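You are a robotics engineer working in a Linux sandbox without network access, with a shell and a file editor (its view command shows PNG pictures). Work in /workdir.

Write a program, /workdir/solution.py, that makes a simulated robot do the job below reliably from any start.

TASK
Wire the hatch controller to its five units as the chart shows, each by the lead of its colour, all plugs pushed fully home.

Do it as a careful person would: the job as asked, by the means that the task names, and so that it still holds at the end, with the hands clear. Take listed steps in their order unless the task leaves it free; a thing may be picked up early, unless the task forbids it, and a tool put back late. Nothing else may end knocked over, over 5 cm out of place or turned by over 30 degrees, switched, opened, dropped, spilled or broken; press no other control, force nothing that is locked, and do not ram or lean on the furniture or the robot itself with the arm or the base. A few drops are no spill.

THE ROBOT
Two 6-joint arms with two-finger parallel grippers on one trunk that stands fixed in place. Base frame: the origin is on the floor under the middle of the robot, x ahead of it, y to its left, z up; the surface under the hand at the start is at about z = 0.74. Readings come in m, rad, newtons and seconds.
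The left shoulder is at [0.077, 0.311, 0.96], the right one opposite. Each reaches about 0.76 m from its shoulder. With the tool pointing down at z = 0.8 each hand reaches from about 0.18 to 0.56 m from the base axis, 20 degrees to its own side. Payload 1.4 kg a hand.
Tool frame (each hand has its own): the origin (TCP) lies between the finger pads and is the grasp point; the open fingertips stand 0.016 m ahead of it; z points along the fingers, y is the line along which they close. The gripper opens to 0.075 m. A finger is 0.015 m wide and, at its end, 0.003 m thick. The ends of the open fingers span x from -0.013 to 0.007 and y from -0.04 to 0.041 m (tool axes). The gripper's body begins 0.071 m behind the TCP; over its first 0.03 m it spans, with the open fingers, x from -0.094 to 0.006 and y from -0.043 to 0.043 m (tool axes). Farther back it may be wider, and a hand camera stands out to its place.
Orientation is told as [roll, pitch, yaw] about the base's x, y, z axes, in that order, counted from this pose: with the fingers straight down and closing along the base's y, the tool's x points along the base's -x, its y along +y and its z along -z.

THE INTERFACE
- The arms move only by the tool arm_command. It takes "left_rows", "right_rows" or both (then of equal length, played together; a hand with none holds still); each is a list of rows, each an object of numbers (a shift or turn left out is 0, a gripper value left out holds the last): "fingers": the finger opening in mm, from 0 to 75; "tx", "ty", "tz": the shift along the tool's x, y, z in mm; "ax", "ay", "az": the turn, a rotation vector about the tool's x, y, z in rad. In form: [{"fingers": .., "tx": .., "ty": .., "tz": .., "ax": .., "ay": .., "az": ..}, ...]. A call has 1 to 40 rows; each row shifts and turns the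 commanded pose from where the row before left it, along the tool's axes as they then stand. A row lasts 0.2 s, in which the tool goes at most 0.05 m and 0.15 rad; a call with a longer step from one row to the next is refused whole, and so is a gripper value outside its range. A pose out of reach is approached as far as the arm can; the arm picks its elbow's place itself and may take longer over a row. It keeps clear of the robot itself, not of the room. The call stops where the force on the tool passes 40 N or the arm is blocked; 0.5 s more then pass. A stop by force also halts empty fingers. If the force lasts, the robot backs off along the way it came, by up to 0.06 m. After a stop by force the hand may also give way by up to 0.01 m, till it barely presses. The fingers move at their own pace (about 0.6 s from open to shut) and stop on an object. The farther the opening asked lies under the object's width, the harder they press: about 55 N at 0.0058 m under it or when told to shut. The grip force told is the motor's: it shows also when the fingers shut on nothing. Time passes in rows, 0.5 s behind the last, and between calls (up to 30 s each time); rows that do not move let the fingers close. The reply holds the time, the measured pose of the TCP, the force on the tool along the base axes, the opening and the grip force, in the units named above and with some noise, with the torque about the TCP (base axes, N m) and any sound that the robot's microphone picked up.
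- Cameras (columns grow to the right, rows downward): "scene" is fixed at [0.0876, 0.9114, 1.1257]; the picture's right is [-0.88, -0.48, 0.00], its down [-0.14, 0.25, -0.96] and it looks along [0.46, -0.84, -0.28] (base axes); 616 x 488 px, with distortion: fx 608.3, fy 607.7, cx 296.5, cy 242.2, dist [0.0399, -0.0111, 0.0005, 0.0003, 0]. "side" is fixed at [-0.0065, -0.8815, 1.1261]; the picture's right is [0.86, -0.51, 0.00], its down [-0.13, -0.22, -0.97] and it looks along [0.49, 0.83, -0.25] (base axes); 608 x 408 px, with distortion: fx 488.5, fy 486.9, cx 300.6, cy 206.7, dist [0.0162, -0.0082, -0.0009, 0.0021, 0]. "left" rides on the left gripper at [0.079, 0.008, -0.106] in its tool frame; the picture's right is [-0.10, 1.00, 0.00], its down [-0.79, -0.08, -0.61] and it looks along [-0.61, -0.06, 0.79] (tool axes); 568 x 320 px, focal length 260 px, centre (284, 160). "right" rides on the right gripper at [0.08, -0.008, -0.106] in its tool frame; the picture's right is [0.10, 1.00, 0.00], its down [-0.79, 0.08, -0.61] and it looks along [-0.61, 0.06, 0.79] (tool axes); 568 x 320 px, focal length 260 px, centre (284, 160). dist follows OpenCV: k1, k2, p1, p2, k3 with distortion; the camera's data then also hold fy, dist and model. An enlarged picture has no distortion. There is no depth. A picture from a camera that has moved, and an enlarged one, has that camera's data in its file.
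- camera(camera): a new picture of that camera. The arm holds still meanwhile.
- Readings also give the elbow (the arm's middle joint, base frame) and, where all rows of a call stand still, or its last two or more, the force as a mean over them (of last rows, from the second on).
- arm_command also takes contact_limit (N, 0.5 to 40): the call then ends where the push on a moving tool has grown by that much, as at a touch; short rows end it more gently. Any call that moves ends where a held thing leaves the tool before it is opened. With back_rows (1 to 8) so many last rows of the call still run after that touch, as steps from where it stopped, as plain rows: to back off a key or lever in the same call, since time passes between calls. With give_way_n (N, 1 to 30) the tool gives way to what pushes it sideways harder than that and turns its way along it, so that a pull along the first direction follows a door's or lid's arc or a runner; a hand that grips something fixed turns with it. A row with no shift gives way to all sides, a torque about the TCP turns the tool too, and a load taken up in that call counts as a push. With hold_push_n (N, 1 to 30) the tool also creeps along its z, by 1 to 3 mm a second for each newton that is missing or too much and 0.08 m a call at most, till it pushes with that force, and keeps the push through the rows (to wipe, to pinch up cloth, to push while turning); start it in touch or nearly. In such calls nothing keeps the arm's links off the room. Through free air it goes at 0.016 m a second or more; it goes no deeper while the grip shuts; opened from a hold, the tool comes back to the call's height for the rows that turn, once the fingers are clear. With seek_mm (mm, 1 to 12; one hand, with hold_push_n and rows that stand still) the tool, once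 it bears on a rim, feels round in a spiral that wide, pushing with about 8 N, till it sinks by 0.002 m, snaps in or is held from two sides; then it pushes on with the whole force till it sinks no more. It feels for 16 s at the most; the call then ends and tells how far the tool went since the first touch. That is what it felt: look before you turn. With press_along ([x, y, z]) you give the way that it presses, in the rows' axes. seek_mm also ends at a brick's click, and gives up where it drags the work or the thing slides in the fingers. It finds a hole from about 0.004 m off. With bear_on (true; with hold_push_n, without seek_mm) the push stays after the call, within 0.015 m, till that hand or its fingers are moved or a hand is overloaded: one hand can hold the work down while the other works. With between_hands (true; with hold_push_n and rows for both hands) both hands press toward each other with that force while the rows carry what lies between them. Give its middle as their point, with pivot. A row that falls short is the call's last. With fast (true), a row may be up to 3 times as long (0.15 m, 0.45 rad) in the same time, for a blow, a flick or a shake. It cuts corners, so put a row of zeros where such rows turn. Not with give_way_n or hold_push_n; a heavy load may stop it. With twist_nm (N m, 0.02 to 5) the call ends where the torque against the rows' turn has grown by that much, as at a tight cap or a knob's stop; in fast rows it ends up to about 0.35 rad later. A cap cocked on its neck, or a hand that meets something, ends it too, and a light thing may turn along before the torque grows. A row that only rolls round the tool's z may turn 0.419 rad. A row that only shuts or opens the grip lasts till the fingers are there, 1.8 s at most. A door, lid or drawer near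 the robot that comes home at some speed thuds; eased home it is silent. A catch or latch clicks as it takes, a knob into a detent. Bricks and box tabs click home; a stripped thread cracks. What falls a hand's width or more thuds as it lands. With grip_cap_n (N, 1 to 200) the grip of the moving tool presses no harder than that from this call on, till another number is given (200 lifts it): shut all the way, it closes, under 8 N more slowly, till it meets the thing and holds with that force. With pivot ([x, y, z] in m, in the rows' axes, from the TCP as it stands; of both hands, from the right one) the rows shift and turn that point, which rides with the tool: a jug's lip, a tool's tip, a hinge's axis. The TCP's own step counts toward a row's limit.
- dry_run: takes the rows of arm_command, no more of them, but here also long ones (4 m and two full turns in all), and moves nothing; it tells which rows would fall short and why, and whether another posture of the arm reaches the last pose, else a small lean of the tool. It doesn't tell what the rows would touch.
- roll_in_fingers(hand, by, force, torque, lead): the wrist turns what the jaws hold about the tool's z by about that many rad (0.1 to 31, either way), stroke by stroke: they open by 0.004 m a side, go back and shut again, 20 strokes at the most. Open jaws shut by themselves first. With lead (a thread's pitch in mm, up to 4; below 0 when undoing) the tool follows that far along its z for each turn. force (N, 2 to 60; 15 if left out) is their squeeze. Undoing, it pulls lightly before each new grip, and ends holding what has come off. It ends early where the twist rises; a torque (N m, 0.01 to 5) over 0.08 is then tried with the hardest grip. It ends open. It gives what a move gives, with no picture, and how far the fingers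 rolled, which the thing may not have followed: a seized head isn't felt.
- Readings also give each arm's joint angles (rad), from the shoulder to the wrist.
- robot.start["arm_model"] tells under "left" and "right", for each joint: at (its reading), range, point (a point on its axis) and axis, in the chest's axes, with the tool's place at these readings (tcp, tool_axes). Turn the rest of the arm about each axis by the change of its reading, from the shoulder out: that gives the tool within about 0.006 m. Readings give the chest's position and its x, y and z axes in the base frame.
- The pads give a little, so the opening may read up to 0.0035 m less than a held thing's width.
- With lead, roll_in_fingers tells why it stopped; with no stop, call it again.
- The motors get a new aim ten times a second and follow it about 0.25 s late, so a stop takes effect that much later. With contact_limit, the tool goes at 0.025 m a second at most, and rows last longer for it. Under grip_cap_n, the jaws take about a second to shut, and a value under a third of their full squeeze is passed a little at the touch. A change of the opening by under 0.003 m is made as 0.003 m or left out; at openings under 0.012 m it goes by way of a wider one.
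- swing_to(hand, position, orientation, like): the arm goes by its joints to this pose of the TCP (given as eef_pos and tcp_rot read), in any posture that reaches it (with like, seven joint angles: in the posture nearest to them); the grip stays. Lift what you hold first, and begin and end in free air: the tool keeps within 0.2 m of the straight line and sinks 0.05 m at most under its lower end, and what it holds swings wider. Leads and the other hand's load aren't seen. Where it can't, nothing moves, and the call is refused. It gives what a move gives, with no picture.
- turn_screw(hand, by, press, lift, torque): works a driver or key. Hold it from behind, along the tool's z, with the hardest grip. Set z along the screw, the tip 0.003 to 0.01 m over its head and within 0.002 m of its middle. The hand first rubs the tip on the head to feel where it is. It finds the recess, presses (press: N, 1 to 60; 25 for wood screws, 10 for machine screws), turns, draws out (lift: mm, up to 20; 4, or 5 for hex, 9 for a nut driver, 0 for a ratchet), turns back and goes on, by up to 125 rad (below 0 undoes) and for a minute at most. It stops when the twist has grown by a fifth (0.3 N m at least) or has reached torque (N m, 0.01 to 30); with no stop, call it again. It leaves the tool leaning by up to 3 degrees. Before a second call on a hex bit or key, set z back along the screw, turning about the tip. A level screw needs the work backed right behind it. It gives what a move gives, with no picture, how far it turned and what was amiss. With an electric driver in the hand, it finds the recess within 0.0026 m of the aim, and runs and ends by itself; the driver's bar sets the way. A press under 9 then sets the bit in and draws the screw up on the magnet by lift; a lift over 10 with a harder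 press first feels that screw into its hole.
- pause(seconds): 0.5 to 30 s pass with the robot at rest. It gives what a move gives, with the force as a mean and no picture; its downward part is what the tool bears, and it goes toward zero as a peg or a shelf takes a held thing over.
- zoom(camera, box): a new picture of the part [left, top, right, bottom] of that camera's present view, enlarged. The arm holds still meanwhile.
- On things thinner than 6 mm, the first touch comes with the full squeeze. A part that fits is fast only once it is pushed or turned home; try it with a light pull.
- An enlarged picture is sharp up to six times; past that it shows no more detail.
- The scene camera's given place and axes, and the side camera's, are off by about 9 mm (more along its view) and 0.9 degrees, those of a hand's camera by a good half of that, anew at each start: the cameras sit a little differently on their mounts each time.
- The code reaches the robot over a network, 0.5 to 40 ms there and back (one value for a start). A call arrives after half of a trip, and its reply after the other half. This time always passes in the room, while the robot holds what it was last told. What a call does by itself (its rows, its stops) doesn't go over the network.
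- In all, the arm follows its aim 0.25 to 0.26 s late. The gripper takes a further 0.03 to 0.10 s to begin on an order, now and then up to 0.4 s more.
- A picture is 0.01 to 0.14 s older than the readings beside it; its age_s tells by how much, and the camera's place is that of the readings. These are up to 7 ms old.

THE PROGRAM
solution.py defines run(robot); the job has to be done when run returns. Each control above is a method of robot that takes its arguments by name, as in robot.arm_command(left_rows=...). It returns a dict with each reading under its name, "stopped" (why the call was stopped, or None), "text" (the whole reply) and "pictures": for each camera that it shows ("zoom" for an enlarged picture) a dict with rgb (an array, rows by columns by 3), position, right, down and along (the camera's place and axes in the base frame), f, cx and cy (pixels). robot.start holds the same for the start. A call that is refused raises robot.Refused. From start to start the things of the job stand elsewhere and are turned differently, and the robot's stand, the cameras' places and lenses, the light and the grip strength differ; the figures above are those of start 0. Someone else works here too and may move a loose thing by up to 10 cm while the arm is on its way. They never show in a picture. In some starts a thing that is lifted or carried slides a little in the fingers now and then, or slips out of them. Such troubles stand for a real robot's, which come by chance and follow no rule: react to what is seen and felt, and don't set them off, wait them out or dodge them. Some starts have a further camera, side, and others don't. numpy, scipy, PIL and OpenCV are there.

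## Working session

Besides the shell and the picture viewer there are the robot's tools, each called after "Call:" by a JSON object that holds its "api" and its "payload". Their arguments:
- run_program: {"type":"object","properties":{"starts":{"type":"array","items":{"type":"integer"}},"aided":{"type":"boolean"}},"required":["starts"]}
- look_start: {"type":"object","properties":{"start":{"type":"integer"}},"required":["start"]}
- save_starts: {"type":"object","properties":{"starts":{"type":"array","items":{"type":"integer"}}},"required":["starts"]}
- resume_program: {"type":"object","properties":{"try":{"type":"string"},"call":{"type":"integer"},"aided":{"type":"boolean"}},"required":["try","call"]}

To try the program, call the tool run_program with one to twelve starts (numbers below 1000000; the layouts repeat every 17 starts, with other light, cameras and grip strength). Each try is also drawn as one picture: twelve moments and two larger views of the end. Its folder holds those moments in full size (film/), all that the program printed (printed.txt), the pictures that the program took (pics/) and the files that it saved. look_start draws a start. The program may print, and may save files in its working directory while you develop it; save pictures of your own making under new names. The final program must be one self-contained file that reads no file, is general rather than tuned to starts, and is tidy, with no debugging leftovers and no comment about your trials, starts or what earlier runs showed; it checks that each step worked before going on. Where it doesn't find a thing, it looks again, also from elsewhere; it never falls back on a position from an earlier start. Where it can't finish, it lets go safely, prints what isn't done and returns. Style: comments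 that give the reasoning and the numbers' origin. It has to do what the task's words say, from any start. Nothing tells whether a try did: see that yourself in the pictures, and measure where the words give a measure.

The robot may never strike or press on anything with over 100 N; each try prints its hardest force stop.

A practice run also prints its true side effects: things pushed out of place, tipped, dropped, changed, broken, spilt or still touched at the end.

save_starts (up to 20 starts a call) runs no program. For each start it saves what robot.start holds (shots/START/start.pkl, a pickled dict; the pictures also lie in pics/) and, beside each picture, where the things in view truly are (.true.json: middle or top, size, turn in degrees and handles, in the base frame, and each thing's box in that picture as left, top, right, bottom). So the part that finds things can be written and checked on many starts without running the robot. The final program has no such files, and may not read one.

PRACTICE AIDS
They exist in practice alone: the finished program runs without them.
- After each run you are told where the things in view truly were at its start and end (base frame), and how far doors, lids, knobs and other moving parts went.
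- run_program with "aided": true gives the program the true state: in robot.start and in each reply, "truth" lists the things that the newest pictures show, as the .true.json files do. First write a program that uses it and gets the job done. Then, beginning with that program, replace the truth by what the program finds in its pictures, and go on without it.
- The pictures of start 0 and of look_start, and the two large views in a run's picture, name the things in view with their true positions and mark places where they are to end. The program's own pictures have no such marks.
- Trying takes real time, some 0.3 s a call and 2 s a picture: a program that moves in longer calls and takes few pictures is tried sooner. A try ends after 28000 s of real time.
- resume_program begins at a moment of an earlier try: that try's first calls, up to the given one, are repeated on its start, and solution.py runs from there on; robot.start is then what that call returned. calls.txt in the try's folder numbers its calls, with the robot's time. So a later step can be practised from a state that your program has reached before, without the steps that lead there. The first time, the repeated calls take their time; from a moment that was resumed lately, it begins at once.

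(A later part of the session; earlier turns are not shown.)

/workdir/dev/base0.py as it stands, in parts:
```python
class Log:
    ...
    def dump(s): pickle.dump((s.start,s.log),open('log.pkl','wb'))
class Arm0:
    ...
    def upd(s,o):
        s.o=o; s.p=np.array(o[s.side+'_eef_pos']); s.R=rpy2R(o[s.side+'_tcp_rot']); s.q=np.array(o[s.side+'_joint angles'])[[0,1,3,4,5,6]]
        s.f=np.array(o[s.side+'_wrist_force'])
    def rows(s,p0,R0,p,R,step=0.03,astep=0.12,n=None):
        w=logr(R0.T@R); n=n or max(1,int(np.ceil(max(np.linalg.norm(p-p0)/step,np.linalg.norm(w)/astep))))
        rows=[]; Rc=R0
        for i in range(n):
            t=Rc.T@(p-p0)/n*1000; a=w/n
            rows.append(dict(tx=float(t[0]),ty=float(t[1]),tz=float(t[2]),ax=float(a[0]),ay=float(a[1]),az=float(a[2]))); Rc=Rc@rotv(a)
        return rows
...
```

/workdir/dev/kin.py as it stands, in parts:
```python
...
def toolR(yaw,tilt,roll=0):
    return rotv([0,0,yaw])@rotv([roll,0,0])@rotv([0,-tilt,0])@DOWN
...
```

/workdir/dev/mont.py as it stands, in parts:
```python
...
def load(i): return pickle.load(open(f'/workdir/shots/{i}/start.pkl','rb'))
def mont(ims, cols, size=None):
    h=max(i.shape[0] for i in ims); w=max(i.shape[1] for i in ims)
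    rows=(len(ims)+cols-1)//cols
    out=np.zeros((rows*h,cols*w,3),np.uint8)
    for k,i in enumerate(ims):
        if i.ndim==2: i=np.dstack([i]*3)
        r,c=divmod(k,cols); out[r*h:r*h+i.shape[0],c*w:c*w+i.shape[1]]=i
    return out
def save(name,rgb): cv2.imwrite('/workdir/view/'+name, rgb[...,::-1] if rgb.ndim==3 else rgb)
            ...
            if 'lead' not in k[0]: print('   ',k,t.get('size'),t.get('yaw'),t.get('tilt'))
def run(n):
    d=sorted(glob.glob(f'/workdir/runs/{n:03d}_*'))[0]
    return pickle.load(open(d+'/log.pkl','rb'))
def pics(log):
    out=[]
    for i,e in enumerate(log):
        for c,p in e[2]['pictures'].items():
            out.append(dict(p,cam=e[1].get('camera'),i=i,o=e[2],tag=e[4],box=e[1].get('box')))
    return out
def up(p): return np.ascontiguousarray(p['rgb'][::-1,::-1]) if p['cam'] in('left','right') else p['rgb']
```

View /workdir/view/a.png

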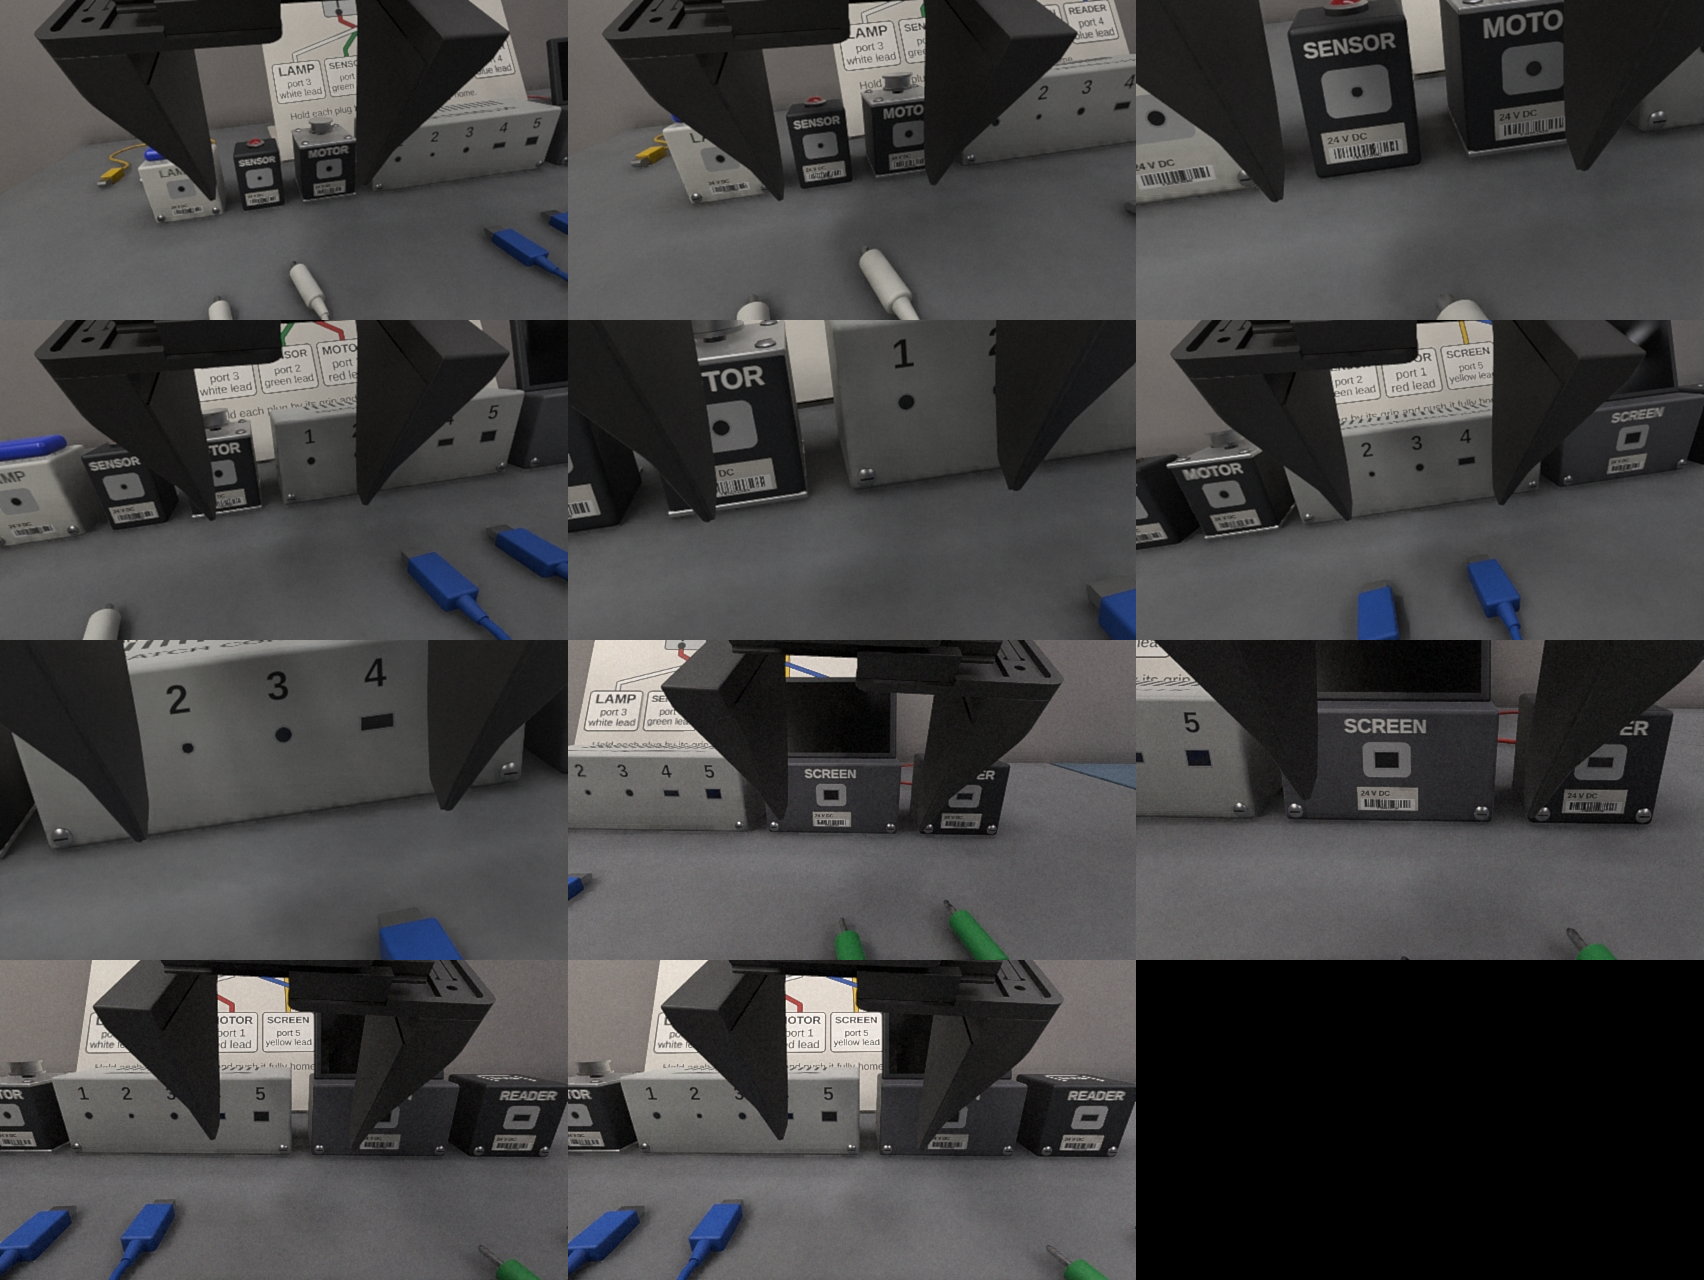

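```bash
cd /workdir
cat >> dev/base0.py <<'E'
def proj(p,X):
    d=np.asarray(X)-p['position']; z=d@p['along']
    return np.stack([p['cx']+p['f']*(d@p['right'])/z,p['cy']+p['f']*(d@p['down'])/z],-1)
def zbox(uv,k,W=568,H=320):
    w,h=W/k,H/k; l=min(max(uv[0]-w/2,0),W-w); t=min(max(uv[1]-h/2,0),H-h)
    return [float(l),float(t),float(l+w),float(t+h)]
def both(r,L,Rr,pl,Rl,pr,Rq):
    a=L.rows(L.p,L.R,np.array(pl),Rl); b=Rr.rows(Rr.p,Rr.R,np.array(pr),Rq); n=max(len(a),len(b))
    o=r.arm_command(left_rows=L.rows(L.p,L.R,np.array(pl),Rl,n=n),right_rows=Rr.rows(Rr.p,Rr.R,np.array(pr),Rq,n=n))
    L.upd(o); Rr.upd(o)
    if o['stopped']: print(o['stopped'])
    return o
E
cat > /tmp/main.py <<'E'
def run(robot):
    r=Log(robot); D=np.radians
    try:
        L=Arm0(r,'left'); Rr=Arm0(r,'right')
        for (x,y,z,yaw,tilt,zs) in [(0.33,0.14,0.96,0,40,1),(0.36,0.11,0.84,0,45,1),(0.36,0.22,0.84,-10,25,1),(0.36,0.33,0.93,-40,30,0),(0.38,0.40,1.0,0,30,0),(0.33,0.2,1.02,0,5,0)]:
            both(r,L,Rr,[x,y,z],toolR(D(yaw),D(tilt)),[x,-y,z],toolR(-D(yaw),D(tilt)))
            for c in ['left','right']:
                p=r.camera(camera=c)['pictures'][c]
                if zs:
                    v=proj(p,[0.49,p['position'][1],0.77])[1]
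                    for u in [95,284,473]: r.zoom(camera=c,box=zbox((u,v),2.8))
        T=[t for t in r.start['truth'] if t['name'] in('yellow plug','blue plug')]
        for c in ['scene','side']:
            p=r.camera(camera=c)['pictures'][c]
            if c=='scene':
                for t in T: r.zoom(camera=c,box=zbox(proj(p,t['centre']),8,616,488))
    finally:
        r.dump()
E
cat dev/kin.py dev/base0.py /tmp/main.py > solution.py
```

```text
(no output)
```

Call:
{"api": "run_program", "payload": {"starts": [0,2,5,8,12,15], "aided": true}}

```text
start 0: the program ran to its end; ended at 12 s after 42 calls; force stops 0; side effects: none; picture: runs/003_start0/film.png
truly, at the start (base frame, m): red lead middle [0.741, -0.307, 0.743]; red plug middle [0.621, -0.303, 0.746], turned 119.0 degrees; red plug middle [0.65, -0.356, 0.746], turned 119.0 degrees; green lead middle [0.275, -0.258, 0.742]; green plug middle [0.371, -0.203, 0.746], turned -75.0 degrees; green plug middle [0.386, -0.26, 0.746], turned -75.0 degrees; white lead middle [0.287, 0.197, 0.742]; white plug middle [0.376, 0.253, 0.746], turned -75.0 degrees; white plug middle [0.395, 0.197, 0.746], turned -74.0 degrees; yellow lead middle [0.736, 0.397, 0.743]; yellow plug middle [0.633, 0.437, 0.747], turned 84.0 degrees; yellow plug middle [0.627, 0.378, 0.747], turned 84.0 degrees; blue lead middle [0.299, 0.0, 0.742]; blue plug middle [0.399, 0.035, 0.745], turned -84.0 degrees; blue plug middle [0.407, -0.023, 0.745], turned -87.0 degrees
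truly, at the end (base frame, m): red lead middle [0.741, -0.307, 0.743]; red plug middle [0.621, -0.303, 0.746], turned 119.0 degrees; red plug middle [0.65, -0.356, 0.746], turned 119.0 degrees; green lead middle [0.275, -0.258, 0.742]; green plug middle [0.371, -0.203, 0.746], turned -75.0 degrees; green plug middle [0.386, -0.26, 0.746], turned -75.0 degrees; white lead middle [0.287, 0.197, 0.742]; white plug middle [0.376, 0.253, 0.746], turned -75.0 degrees; white plug middle [0.395, 0.197, 0.746], turned -74.0 degrees; yellow lead middle [0.736, 0.397, 0.743]; yellow plug middle [0.633, 0.437, 0.747], turned 84.0 degrees; yellow plug middle [0.627, 0.378, 0.747], turned 84.0 degrees; blue lead middle [0.299, 0.0, 0.742]; blue plug middle [0.399, 0.035, 0.745], turned -84.0 degrees; blue plug middle [0.407, -0.023, 0.745], turned -87.0 degrees

start 2: the program ran to its end; ended at 12 s after 42 calls; force stops 0; side effects: none; picture: runs/003_start2/film.png
truly, at the start (base frame, m): red lead middle [0.728, -0.451, 0.743]; red plug middle [0.632, -0.399, 0.746], turned 77.0 degrees; red plug middle [0.619, -0.457, 0.746], turned 77.0 degrees; green lead middle [0.156, -0.27, 0.712]; green plug middle [0.244, -0.209, 0.747], turned -75.0 degrees; green plug middle [0.26, -0.27, 0.746], turned -76.0 degrees; white lead middle [0.293, 0.246, 0.743]; white plug middle [0.401, 0.232, 0.746], turned -113.0 degrees; white plug middle [0.378, 0.177, 0.746], turned -113.0 degrees; yellow lead middle [0.55, 0.412, 0.743]; yellow plug middle [0.442, 0.387, 0.747], turned 119.0 degrees; yellow plug middle [0.471, 0.334, 0.747], turned 119.0 degrees; blue lead middle [0.245, -0.071, 0.742]; blue plug middle [0.351, -0.046, 0.745], turned -93.0 degrees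; blue plug middle [0.348, -0.106, 0.745], turned -93.0 degrees
truly, at the end (base frame, m): red lead middle [0.728, -0.451, 0.743]; red plug middle [0.632, -0.399, 0.746], turned 77.0 degrees; red plug middle [0.619, -0.457, 0.746], turned 77.0 degrees; green lead middle [0.156, -0.27, 0.712]; green plug middle [0.244, -0.209, 0.747], turned -75.0 degrees; green plug middle [0.26, -0.27, 0.746], turned -76.0 degrees; white lead middle [0.293, 0.246, 0.743]; white plug middle [0.401, 0.232, 0.746], turned -113.0 degrees; white plug middle [0.378, 0.177, 0.746], turned -113.0 degrees; yellow lead middle [0.55, 0.412, 0.743]; yellow plug middle [0.442, 0.387, 0.747], turned 119.0 degrees; yellow plug middle [0.471, 0.334, 0.747], turned 119.0 degrees; blue lead middle [0.245, -0.071, 0.742]; blue plug middle [0.351, -0.046, 0.745], turned -93.0 degrees; blue plug middle [0.348, -0.106, 0.745], turned -93.0 degrees; wiring chart middle [0.648, 0.031, 0.873], turned -92.0 degrees

start 5: the program ran to its end; ended at 10 s after 42 calls; force stops 0; side effects: none; picture: runs/003_start5/film.png
truly, at the start (base frame, m): red lead middle [0.697, -0.483, 0.743]; red plug middle [0.633, -0.395, 0.746], turned 52.0 degrees; red plug middle [0.596, -0.442, 0.746], turned 52.0 degrees; green lead middle [0.274, -0.297, 0.742]; green plug middle [0.376, -0.252, 0.746], turned -82.0 degrees; green plug middle [0.385, -0.312, 0.746], turned -82.0 degrees; white lead middle [0.279, 0.227, 0.743]; white plug middle [0.367, 0.294, 0.746], turned -69.0 degrees; white plug middle [0.388, 0.238, 0.746], turned -69.0 degrees; yellow lead middle [0.497, 0.47, 0.743]; yellow plug middle [0.392, 0.434, 0.747], turned 124.0 degrees; yellow plug middle [0.426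, 0.385, 0.747], turned 124.0 degrees; blue lead middle [0.296, 0.106, 0.744]; blue plug middle [0.398, 0.125, 0.745], turned -95.0 degrees; blue plug middle [0.401, 0.066, 0.745], turned -91.0 degrees; wiring chart middle [0.662, -0.035, 0.873], turned -91.0 degrees
truly, at the end (base frame, m): red lead middle [0.697, -0.483, 0.743]; red plug middle [0.633, -0.395, 0.746], turned 52.0 degrees; red plug middle [0.596, -0.442, 0.746], turned 52.0 degrees; green lead middle [0.274, -0.297, 0.742]; green plug middle [0.376, -0.252, 0.746], turned -82.0 degrees; green plug middle [0.385, -0.312, 0.746], turned -82.0 degrees; white lead middle [0.279, 0.227, 0.743]; white plug middle [0.367, 0.294, 0.746], turned -69.0 degrees; white plug middle [0.388, 0.238, 0.746], turned -69.0 degrees; yellow lead middle [0.497, 0.47, 0.743]; yellow plug middle [0.392, 0.434, 0.747], turned 124.0 degrees; yellow plug middle [0.426, 0.385, 0.747], turned 124.0 degrees; blue lead middle [0.296, 0.106, 0.744]; blue plug middle [0.398, 0.125, 0.745], turned -95.0 degrees; blue plug middle [0.401, 0.066, 0.745], turned -91.0 degrees; wiring chart middle [0.662, -0.035, 0.873], turned -91.0 degrees

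start 8: the program ran to its end; ended at 12 s after 42 calls; force stops 0; side effects: none; picture: runs/003_start8/film.png
truly, at the start (base frame, m): red lead middle [0.734, -0.316, 0.743]; red plug middle [0.625, -0.319, 0.746], turned 108.0 degrees; red plug middle [0.643, -0.376, 0.746], turned 108.0 degrees; green lead middle [0.221, -0.184, 0.741]; green plug middle [0.329, -0.16, 0.746], turned -93.0 degrees; green plug middle [0.326, -0.219, 0.746], turned -93.0 degrees; white lead middle [0.289, 0.19, 0.743]; white plug middle [0.375, 0.19, 0.746], turned -73.0 degrees; white plug middle [0.392, 0.133, 0.746], turned -73.0 degrees; yellow lead middle [0.53, 0.457, 0.743]; yellow plug middle [0.442, 0.49, 0.747], turned 55.0 degrees; yellow plug middle [0.407, 0.441, 0.747], turned 55.0 degrees; blue lead middle [0.233, 0.033, 0.742]; blue plug middle [0.339, 0.057, 0.745], turned -93.0 degrees; blue plug middle [0.336, -0.002, 0.745], turned -93.0 degrees; wiring chart middle [0.642, 0.082, 0.873], turned -90.0 degrees
truly, at the end (base frame, m): red lead middle [0.734, -0.316, 0.743]; red plug middle [0.625, -0.319, 0.746], turned 108.0 degrees; red plug middle [0.643, -0.376, 0.746], turned 108.0 degrees; green lead middle [0.221, -0.184, 0.741]; green plug middle [0.329, -0.16, 0.746], turned -93.0 degrees; green plug middle [0.326, -0.219, 0.746], turned -93.0 degrees; white lead middle [0.289, 0.19, 0.743]; white plug middle [0.375, 0.19, 0.746], turned -73.0 degrees; white plug middle [0.392, 0.133, 0.746], turned -73.0 degrees; yellow lead middle [0.53, 0.457, 0.743]; yellow plug middle [0.442, 0.49, 0.747], turned 55.0 degrees; yellow plug middle [0.407, 0.441, 0.747], turned 55.0 degrees; blue lead middle [0.233, 0.033, 0.742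]; blue plug middle [0.339, 0.057, 0.745], turned -93.0 degrees; blue plug middle [0.336, -0.002, 0.745], turned -93.0 degrees; wiring chart middle [0.642, 0.082, 0.873], turned -90.0 degrees

start 12: the program ran to its end; ended at 10 s after 42 calls; force stops 0; side effects: none; picture: runs/003_start12/film.png
truly, at the start (base frame, m): red lead middle [0.652, -0.392, 0.743]; red plug middle [0.567, -0.323, 0.746], turned 67.0 degrees; red plug middle [0.544, -0.378, 0.746], turned 67.0 degrees; green lead middle [0.346, -0.15, 0.742]; green plug middle [0.457, -0.157, 0.746], turned -109.0 degrees; green plug middle [0.438, -0.213, 0.746], turned -109.0 degrees; white lead middle [0.316, 0.287, 0.743]; white plug middle [0.4, 0.356, 0.746], turned -66.0 degrees; white plug middle [0.424, 0.301, 0.746], turned -66.0 degrees; yellow lead middle [0.721, 0.417, 0.743]; yellow plug middle [0.628, 0.478, 0.747], turned 72.0 degrees; yellow plug middle [0.61, 0.421, 0.747], turned 72.0 degrees; blue lead middle [0.35, 0.088, 0.742]; blue plug middle [0.458, 0.093, 0.745], turned -103.0 degrees; blue plug middle [0.445, 0.035, 0.745], turned -103.0 degrees; wiring chart middle [0.71, 0.0, 0.873], turned -89.0 degrees
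truly, at the end (base frame, m): red lead middle [0.652, -0.392, 0.743]; red plug middle [0.567, -0.323, 0.746], turned 67.0 degrees; red plug middle [0.544, -0.378, 0.746], turned 67.0 degrees; green lead middle [0.346, -0.15, 0.742]; green plug middle [0.457, -0.157, 0.746], turned -109.0 degrees; green plug middle [0.438, -0.213, 0.746], turned -109.0 degrees; white lead middle [0.316, 0.287, 0.743]; white plug middle [0.4, 0.356, 0.746], turned -66.0 degrees; white plug middle [0.424, 0.301, 0.746], turned -66.0 degrees; yellow lead middle [0.721, 0.417, 0.743]; yellow plug middle [0.628, 0.478, 0.747], turned 72.0 degrees; yellow plug middle [0.61, 0.421, 0.747], turned 72.0 degrees; blue lead middle [0.35, 0.088, 0.742]; blue plug middle [0.458, 0.093, 0.745], turned -103.0 degrees; blue plug middle [0.445, 0.035, 0.745], turned -103.0 degrees

start 15: the program ran to its end; ended at 12 s after 42 calls; force stops 0; side effects: none; picture: runs/003_start15/film.png
truly, at the start (base frame, m): red lead middle [0.542, -0.585, 0.743]; red plug middle [0.46, -0.513, 0.746], turned 65.0 degrees; red plug middle [0.434, -0.567, 0.746], turned 65.0 degrees; green lead middle [0.269, -0.417, 0.742]; green plug middle [0.336, -0.328, 0.746], turned -53.0 degrees; green plug middle [0.372, -0.376, 0.746], turned -53.0 degrees; white lead middle [0.253, 0.165, 0.743]; white plug middle [0.358, 0.135, 0.746], turned -122.0 degrees; white plug middle [0.327, 0.084, 0.746], turned -122.0 degrees; yellow lead middle [0.689, 0.24, 0.743]; yellow plug middle [0.599, 0.304, 0.747], turned 70.0 degrees; yellow plug middle [0.578, 0.248, 0.747], turned 70.0 degrees; blue lead middle [0.267, -0.136, 0.742]; blue plug middle [0.375, -0.13, 0.745], turned -103.0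 degrees; blue plug middle [0.362, -0.189, 0.745], turned -103.0 degrees; wiring chart middle [0.662, -0.133, 0.873], turned -92.0 degrees
truly, at the end (base frame, m): red lead middle [0.542, -0.585, 0.743]; red plug middle [0.46, -0.513, 0.746], turned 65.0 degrees; red plug middle [0.434, -0.567, 0.746], turned 65.0 degrees; green lead middle [0.269, -0.417, 0.742]; green plug middle [0.336, -0.328, 0.746], turned -53.0 degrees; green plug middle [0.372, -0.376, 0.746], turned -53.0 degrees; white lead middle [0.253, 0.165, 0.743]; white plug middle [0.358, 0.135, 0.746], turned -122.0 degrees; white plug middle [0.327, 0.084, 0.746], turned -122.0 degrees; yellow lead middle [0.689, 0.24, 0.743]; yellow plug middle [0.599, 0.304, 0.747], turned 70.0 degrees; yellow plug middle [0.578, 0.248, 0.747], turned 70.0 degrees; blue lead middle [0.267, -0.136, 0.742]; blue plug middle [0.375, -0.13, 0.745], turned -103.0 degrees; blue plug middle [0.362, -0.189, 0.745], turned -103.0 degrees; wiring chart middle [0.662, -0.133, 0.873], turned -92.0 degrees
```

```bash
cd /workdir; ls -l --time-style=full-iso runs/*/log.pkl; python3 - <<'E'
import sys; sys.path.insert(0,'dev')
from mont import *
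for d in sorted(glob.glob('runs/*/log.pkl')):
    s,l=pickle.load(open(d,'rb')); print(d,sum(e[3] for e in l if e[0]=='arm_command'),sum(e[3] for e in l if e[0]!='arm_command'),len(l))
E
```

```text
-rw-r--r-- 1 agent agent 10225562 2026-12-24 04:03:40.033560482 +0000 runs/002_start0/log.pkl
-rw-r--r-- 1 agent agent 24502052 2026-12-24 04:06:11.925566888 +0000 runs/003_start0/log.pkl
-rw-r--r-- 1 agent agent 24501102 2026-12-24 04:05:39.501565521 +0000 runs/003_start12/log.pkl
-rw-r--r-- 1 agent agent 24503277 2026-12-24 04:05:40.453565561 +0000 runs/003_start15/log.pkl
-rw-r--r-- 1 agent agent 24503597 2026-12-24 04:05:44.013565711 +0000 runs/003_start2/log.pkl
-rw-r--r-- 1 agent agent 24501581 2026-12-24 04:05:41.881565621 +0000 runs/003_start5/log.pkl
-rw-r--r-- 1 agent agent 24503247 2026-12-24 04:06:09.313566778 +0000 runs/003_start8/log.pkl
runs/002_start0/log.pkl 30.316591262817383 6.226093292236328 45
runs/003_start0/log.pkl 8.695985794067383 20.006582736968994 42
runs/003_start12/log.pkl 8.116192817687988 22.36470103263855 42
runs/003_start15/log.pkl 8.172364473342896 23.33946967124939 42
runs/003_start2/log.pkl 8.714181661605835 23.179871320724487 42
runs/003_start5/log.pkl 8.487961053848267 22.73043918609619 42
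runs/003_start8/log.pkl 8.313094139099121 21.234681367874146 42
```

```bash
cd /workdir; sed -i "s|^def run(n):|def run(n,st=None):|; s|glob.glob(f'/workdir/runs/{n:03d}_\*')|glob.glob(f'/workdir/runs/{n:03d}_start'+('*' if st is None else str(st)))|" dev/mont.py; python3 - <<'E'
import sys; sys.path.insert(0,'dev')
from mont import *
s,l=run(3,8); P=pics(l)
save('a.png',mont([up(P[i]) for i in [0,4,2,8,12,10,16,20,18,24,25,22,26,27,28]],3))
E
```

```text
(no output)
```

View /workdir/view/a.png

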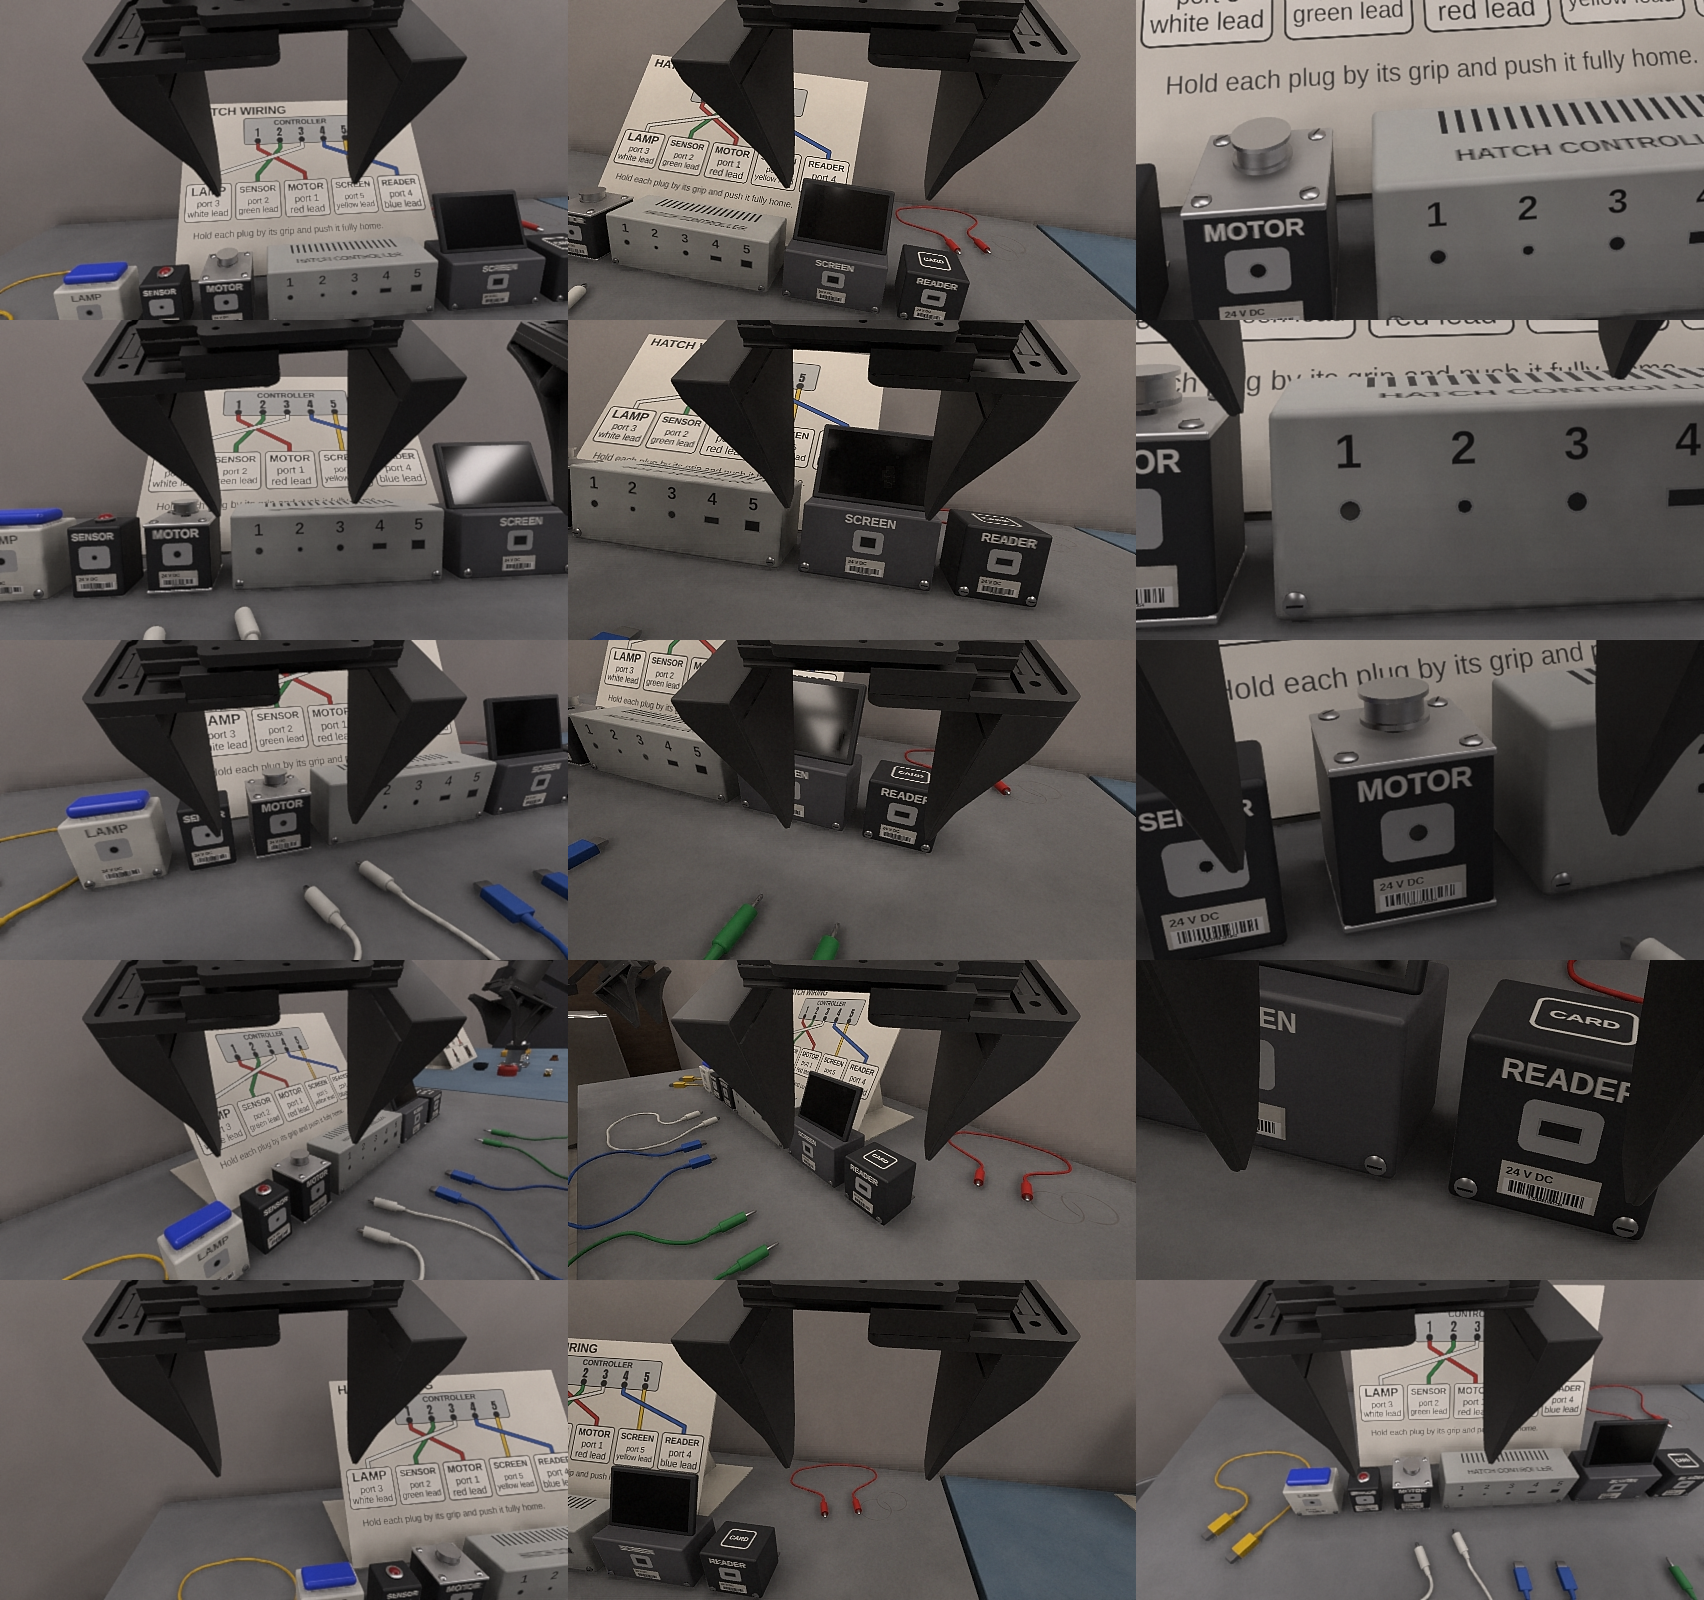

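```bash
cd /workdir; cat > /tmp/main.py <<'E'
def run(robot):
    r=Log(robot); D=np.radians; rng=np.random.default_rng(1)
    try:
        L=Arm0(r,'left'); Rr=Arm0(r,'right')
        def shots():
            for c in ['left','right']:
                p=r.camera(camera=c)['pictures'][c]
                v=proj(p,[0.49,p['position'][1],0.79])[1]
                for u in [142,426]: r.zoom(camera=c,box=zbox((u,v),2))
        both(r,L,Rr,[.33,.25,.95],toolR(0,D(30)),[.33,-.25,.95],toolR(0,D(30)))
        for i in range(22):
            sh=rng.uniform(-0.16,0.16); a=[]
            for sg in (1,-1):
                y=sh+sg*rng.uniform(0.15,0.2); z=rng.uniform(0.79,0.88) if i%4 else rng.uniform(0.9,0.97)
                a+=[[rng.uniform(0.35,0.42),y,z],toolR(D(rng.uniform(-30,30))-y*1.0,D(rng.uniform(12,40)),D(rng.uniform(-15,15)))]
            both(r,L,Rr,*a); shots()
        a=[[.42,.12,.79],toolR(0,D(30)),[.42,-.12,.79],toolR(0,D(30))]
        for d in [(0,0,0),(0,.02,0),(0,-.02,0),(0,0,.02),(0,0,-.015),(.015,0,0),(-.02,0,0)]:
            both(r,L,Rr,np.add(a[0],d),a[1],np.add(a[2],d),a[3]); both(r,L,Rr,*a); shots()
        for w in [50,30,17,12,0]:
            r.arm_command(left_rows=[dict(fingers=w)],right_rows=[dict(fingers=w)])
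            for c in ['left','right']:
                r.camera(camera=c); r.zoom(camera=c,box=zbox((284,140),4))
    finally:
        r.dump()
E
cat dev/kin.py dev/base0.py /tmp/main.py > solution.py
```

```text
(no output)
```

Call:
{"api": "run_program", "payload": {"starts": [0,12,13,16], "aided": true}}

```text
start 0: the program ran to its end; ended at 66 s after 236 calls; force stops 0; side effects: none; picture: runs/004_start0/film.png
truly, at the start (base frame, m): red lead middle [0.741, -0.307, 0.743]; red plug middle [0.621, -0.303, 0.746], turned 119.0 degrees; red plug middle [0.65, -0.356, 0.746], turned 119.0 degrees; green lead middle [0.275, -0.258, 0.742]; green plug middle [0.371, -0.203, 0.746], turned -75.0 degrees; green plug middle [0.386, -0.26, 0.746], turned -75.0 degrees; white lead middle [0.287, 0.197, 0.742]; white plug middle [0.376, 0.253, 0.746], turned -75.0 degrees; white plug middle [0.395, 0.197, 0.746], turned -74.0 degrees; yellow lead middle [0.736, 0.397, 0.743]; yellow plug middle [0.633, 0.437, 0.747], turned 84.0 degrees; yellow plug middle [0.627, 0.378, 0.747], turned 84.0 degrees; blue lead middle [0.299, 0.0, 0.742]; blue plug middle [0.399, 0.035, 0.745], turned -84.0 degrees; blue plug middle [0.407, -0.023, 0.745], turned -87.0 degrees
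truly, at the end (base frame, m): red lead middle [0.741, -0.307, 0.743]; red plug middle [0.621, -0.303, 0.746], turned 119.0 degrees; red plug middle [0.65, -0.356, 0.746], turned 119.0 degrees; green lead middle [0.275, -0.258, 0.742]; green plug middle [0.371, -0.203, 0.746], turned -75.0 degrees; green plug middle [0.386, -0.26, 0.746], turned -75.0 degrees; white lead middle [0.287, 0.197, 0.742]; white plug middle [0.376, 0.253, 0.746], turned -75.0 degrees; white plug middle [0.395, 0.197, 0.746], turned -74.0 degrees; yellow lead middle [0.736, 0.397, 0.743]; yellow plug middle [0.633, 0.437, 0.747], turned 84.0 degrees; yellow plug middle [0.627, 0.378, 0.747], turned 84.0 degrees; blue lead middle [0.299, 0.0, 0.742]; blue plug middle [0.399, 0.035, 0.745], turned -84.0 degrees; blue plug middle [0.407, -0.023, 0.745], turned -87.0 degrees; wiring chart middle [0.719, -0.014, 0.873], turned -87.0 degrees

start 12: the program ran to its end; ended at 62 s after 236 calls; force stops 0; side effects: none; picture: runs/004_start12/film.png
truly, at the start (base frame, m): red lead middle [0.652, -0.392, 0.743]; red plug middle [0.567, -0.323, 0.746], turned 67.0 degrees; red plug middle [0.544, -0.378, 0.746], turned 67.0 degrees; green lead middle [0.346, -0.15, 0.742]; green plug middle [0.457, -0.157, 0.746], turned -109.0 degrees; green plug middle [0.438, -0.213, 0.746], turned -109.0 degrees; white lead middle [0.316, 0.287, 0.743]; white plug middle [0.4, 0.356, 0.746], turned -66.0 degrees; white plug middle [0.424, 0.301, 0.746], turned -66.0 degrees; yellow lead middle [0.721, 0.417, 0.743]; yellow plug middle [0.628, 0.478, 0.747], turned 72.0 degrees; yellow plug middle [0.61, 0.421, 0.747], turned 72.0 degrees; blue lead middle [0.35, 0.088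, 0.742]; blue plug middle [0.458, 0.093, 0.745], turned -103.0 degrees; blue plug middle [0.445, 0.035, 0.745], turned -103.0 degrees; wiring chart middle [0.71, 0.0, 0.873], turned -89.0 degrees
truly, at the end (base frame, m): red lead middle [0.652, -0.392, 0.743]; red plug middle [0.567, -0.323, 0.746], turned 67.0 degrees; red plug middle [0.544, -0.378, 0.746], turned 67.0 degrees; green lead middle [0.346, -0.15, 0.742]; green plug middle [0.457, -0.157, 0.746], turned -109.0 degrees; green plug middle [0.438, -0.213, 0.746], turned -109.0 degrees; white lead middle [0.316, 0.287, 0.743]; white plug middle [0.4, 0.356, 0.746], turned -66.0 degrees; white plug middle [0.424, 0.301, 0.746], turned -66.0 degrees; yellow lead middle [0.721, 0.417, 0.743]; yellow plug middle [0.628, 0.478, 0.747], turned 72.0 degrees; yellow plug middle [0.61, 0.421, 0.747], turned 72.0 degrees; blue lead middle [0.35, 0.088, 0.742]; blue plug middle [0.458, 0.093, 0.745], turned -103.0 degrees; blue plug middle [0.445, 0.035, 0.745], turned -103.0 degrees; wiring chart middle [0.71, 0.0, 0.873], turned -89.0 degrees

start 13: the program ran to its end; ended at 63 s after 236 calls; force stops 0; side effects: none; picture: runs/004_start13/film.png
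truly, at the start (base frame, m): red lead middle [0.685, -0.455, 0.743]; red plug middle [0.588, -0.405, 0.746], turned 79.0 degrees; red plug middle [0.576, -0.464, 0.746], turned 79.0 degrees; green lead middle [0.256, -0.265, 0.739]; green plug middle [0.347, -0.202, 0.746], turned -71.0 degrees; green plug middle [0.367, -0.257, 0.746], turned -71.0 degrees; white lead middle [0.294, 0.267, 0.743]; white plug middle [0.403, 0.253, 0.746], turned -113.0 degrees; white plug middle [0.379, 0.198, 0.746], turned -113.0 degrees; yellow lead middle [0.702, 0.438, 0.743]; yellow plug middle [0.593, 0.416, 0.747], turned 117.0 degrees; yellow plug middle [0.62, 0.363, 0.747], turned 117.0 degrees; blue lead middle [0.348, 0.038, 0.742]; blue plug middle [0.436, 0.102, 0.745], turned -70.0 degrees; blue plug middle [0.457, 0.046, 0.745], turned -70.0 degrees
truly, at the end (base frame, m): red lead middle [0.685, -0.455, 0.743]; red plug middle [0.588, -0.405, 0.746], turned 79.0 degrees; red plug middle [0.576, -0.464, 0.746], turned 79.0 degrees; green lead middle [0.256, -0.265, 0.739]; green plug middle [0.347, -0.202, 0.746], turned -71.0 degrees; green plug middle [0.367, -0.257, 0.746], turned -71.0 degrees; white lead middle [0.294, 0.267, 0.743]; white plug middle [0.403, 0.253, 0.746], turned -113.0 degrees; white plug middle [0.379, 0.198, 0.746], turned -113.0 degrees; yellow lead middle [0.702, 0.438, 0.743]; yellow plug middle [0.593, 0.416, 0.747], turned 117.0 degrees; yellow plug middle [0.62, 0.363, 0.747], turned 117.0 degrees; blue lead middle [0.348, 0.038, 0.742]; blue plug middle [0.436, 0.102, 0.745], turned -70.0 degrees; blue plug middle [0.457, 0.046, 0.745], turned -70.0 degrees; wiring chart middle [0.714, -0.015, 0.873], turned -90.0 degrees

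start 16: the program ran to its end; ended at 63 s after 236 calls; force stops 0; side effects: none; picture: runs/004_start16/film.png
truly, at the start (base frame, m): red lead middle [0.652, -0.391, 0.743]; red plug middle [0.543, -0.402, 0.746], turned 112.0 degrees; red plug middle [0.566, -0.457, 0.746], turned 112.0 degrees; green lead middle [0.304, -0.13, 0.744]; green plug middle [0.414, -0.144, 0.746], turned -115.0 degrees; green plug middle [0.393, -0.204, 0.746], turned -115.0 degrees; white lead middle [0.335, 0.214, 0.743]; white plug middle [0.41, 0.294, 0.746], turned -59.0 degrees; white plug middle [0.441, 0.242, 0.746], turned -59.0 degrees; yellow lead middle [0.608, 0.46, 0.743]; yellow plug middle [0.498, 0.442, 0.747], turned 114.0 degrees; yellow plug middle [0.523, 0.388, 0.747], turned 114.0 degrees; blue lead middle [0.34, -0.008, 0.742]; blue plug middle [0.405, 0.079, 0.745], turned -53.0 degrees; blue plug middle [0.441, 0.032, 0.745], turned -53.0 degrees; wiring chart middle [0.712, -0.026, 0.873], turned -88.0 degrees
truly, at the end (base frame, m): red lead middle [0.652, -0.391, 0.743]; red plug middle [0.543, -0.402, 0.746], turned 112.0 degrees; red plug middle [0.566, -0.457, 0.746], turned 112.0 degrees; green lead middle [0.304, -0.13, 0.744]; green plug middle [0.414, -0.144, 0.746], turned -115.0 degrees; green plug middle [0.393, -0.204, 0.746], turned -115.0 degrees; white lead middle [0.335, 0.214, 0.743]; white plug middle [0.41, 0.294, 0.746], turned -59.0 degrees; white plug middle [0.441, 0.242, 0.746], turned -59.0 degrees; yellow lead middle [0.608, 0.46, 0.743]; yellow plug middle [0.498, 0.442, 0.747], turned 114.0 degrees; yellow plug middle [0.523, 0.388, 0.747], turned 114.0 degrees; blue lead middle [0.34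, -0.008, 0.742]; blue plug middle [0.405, 0.079, 0.745], turned -53.0 degrees; blue plug middle [0.441, 0.032, 0.745], turned -53.0 degrees; wiring chart middle [0.712, -0.026, 0.873], turned -88.0 degrees
```

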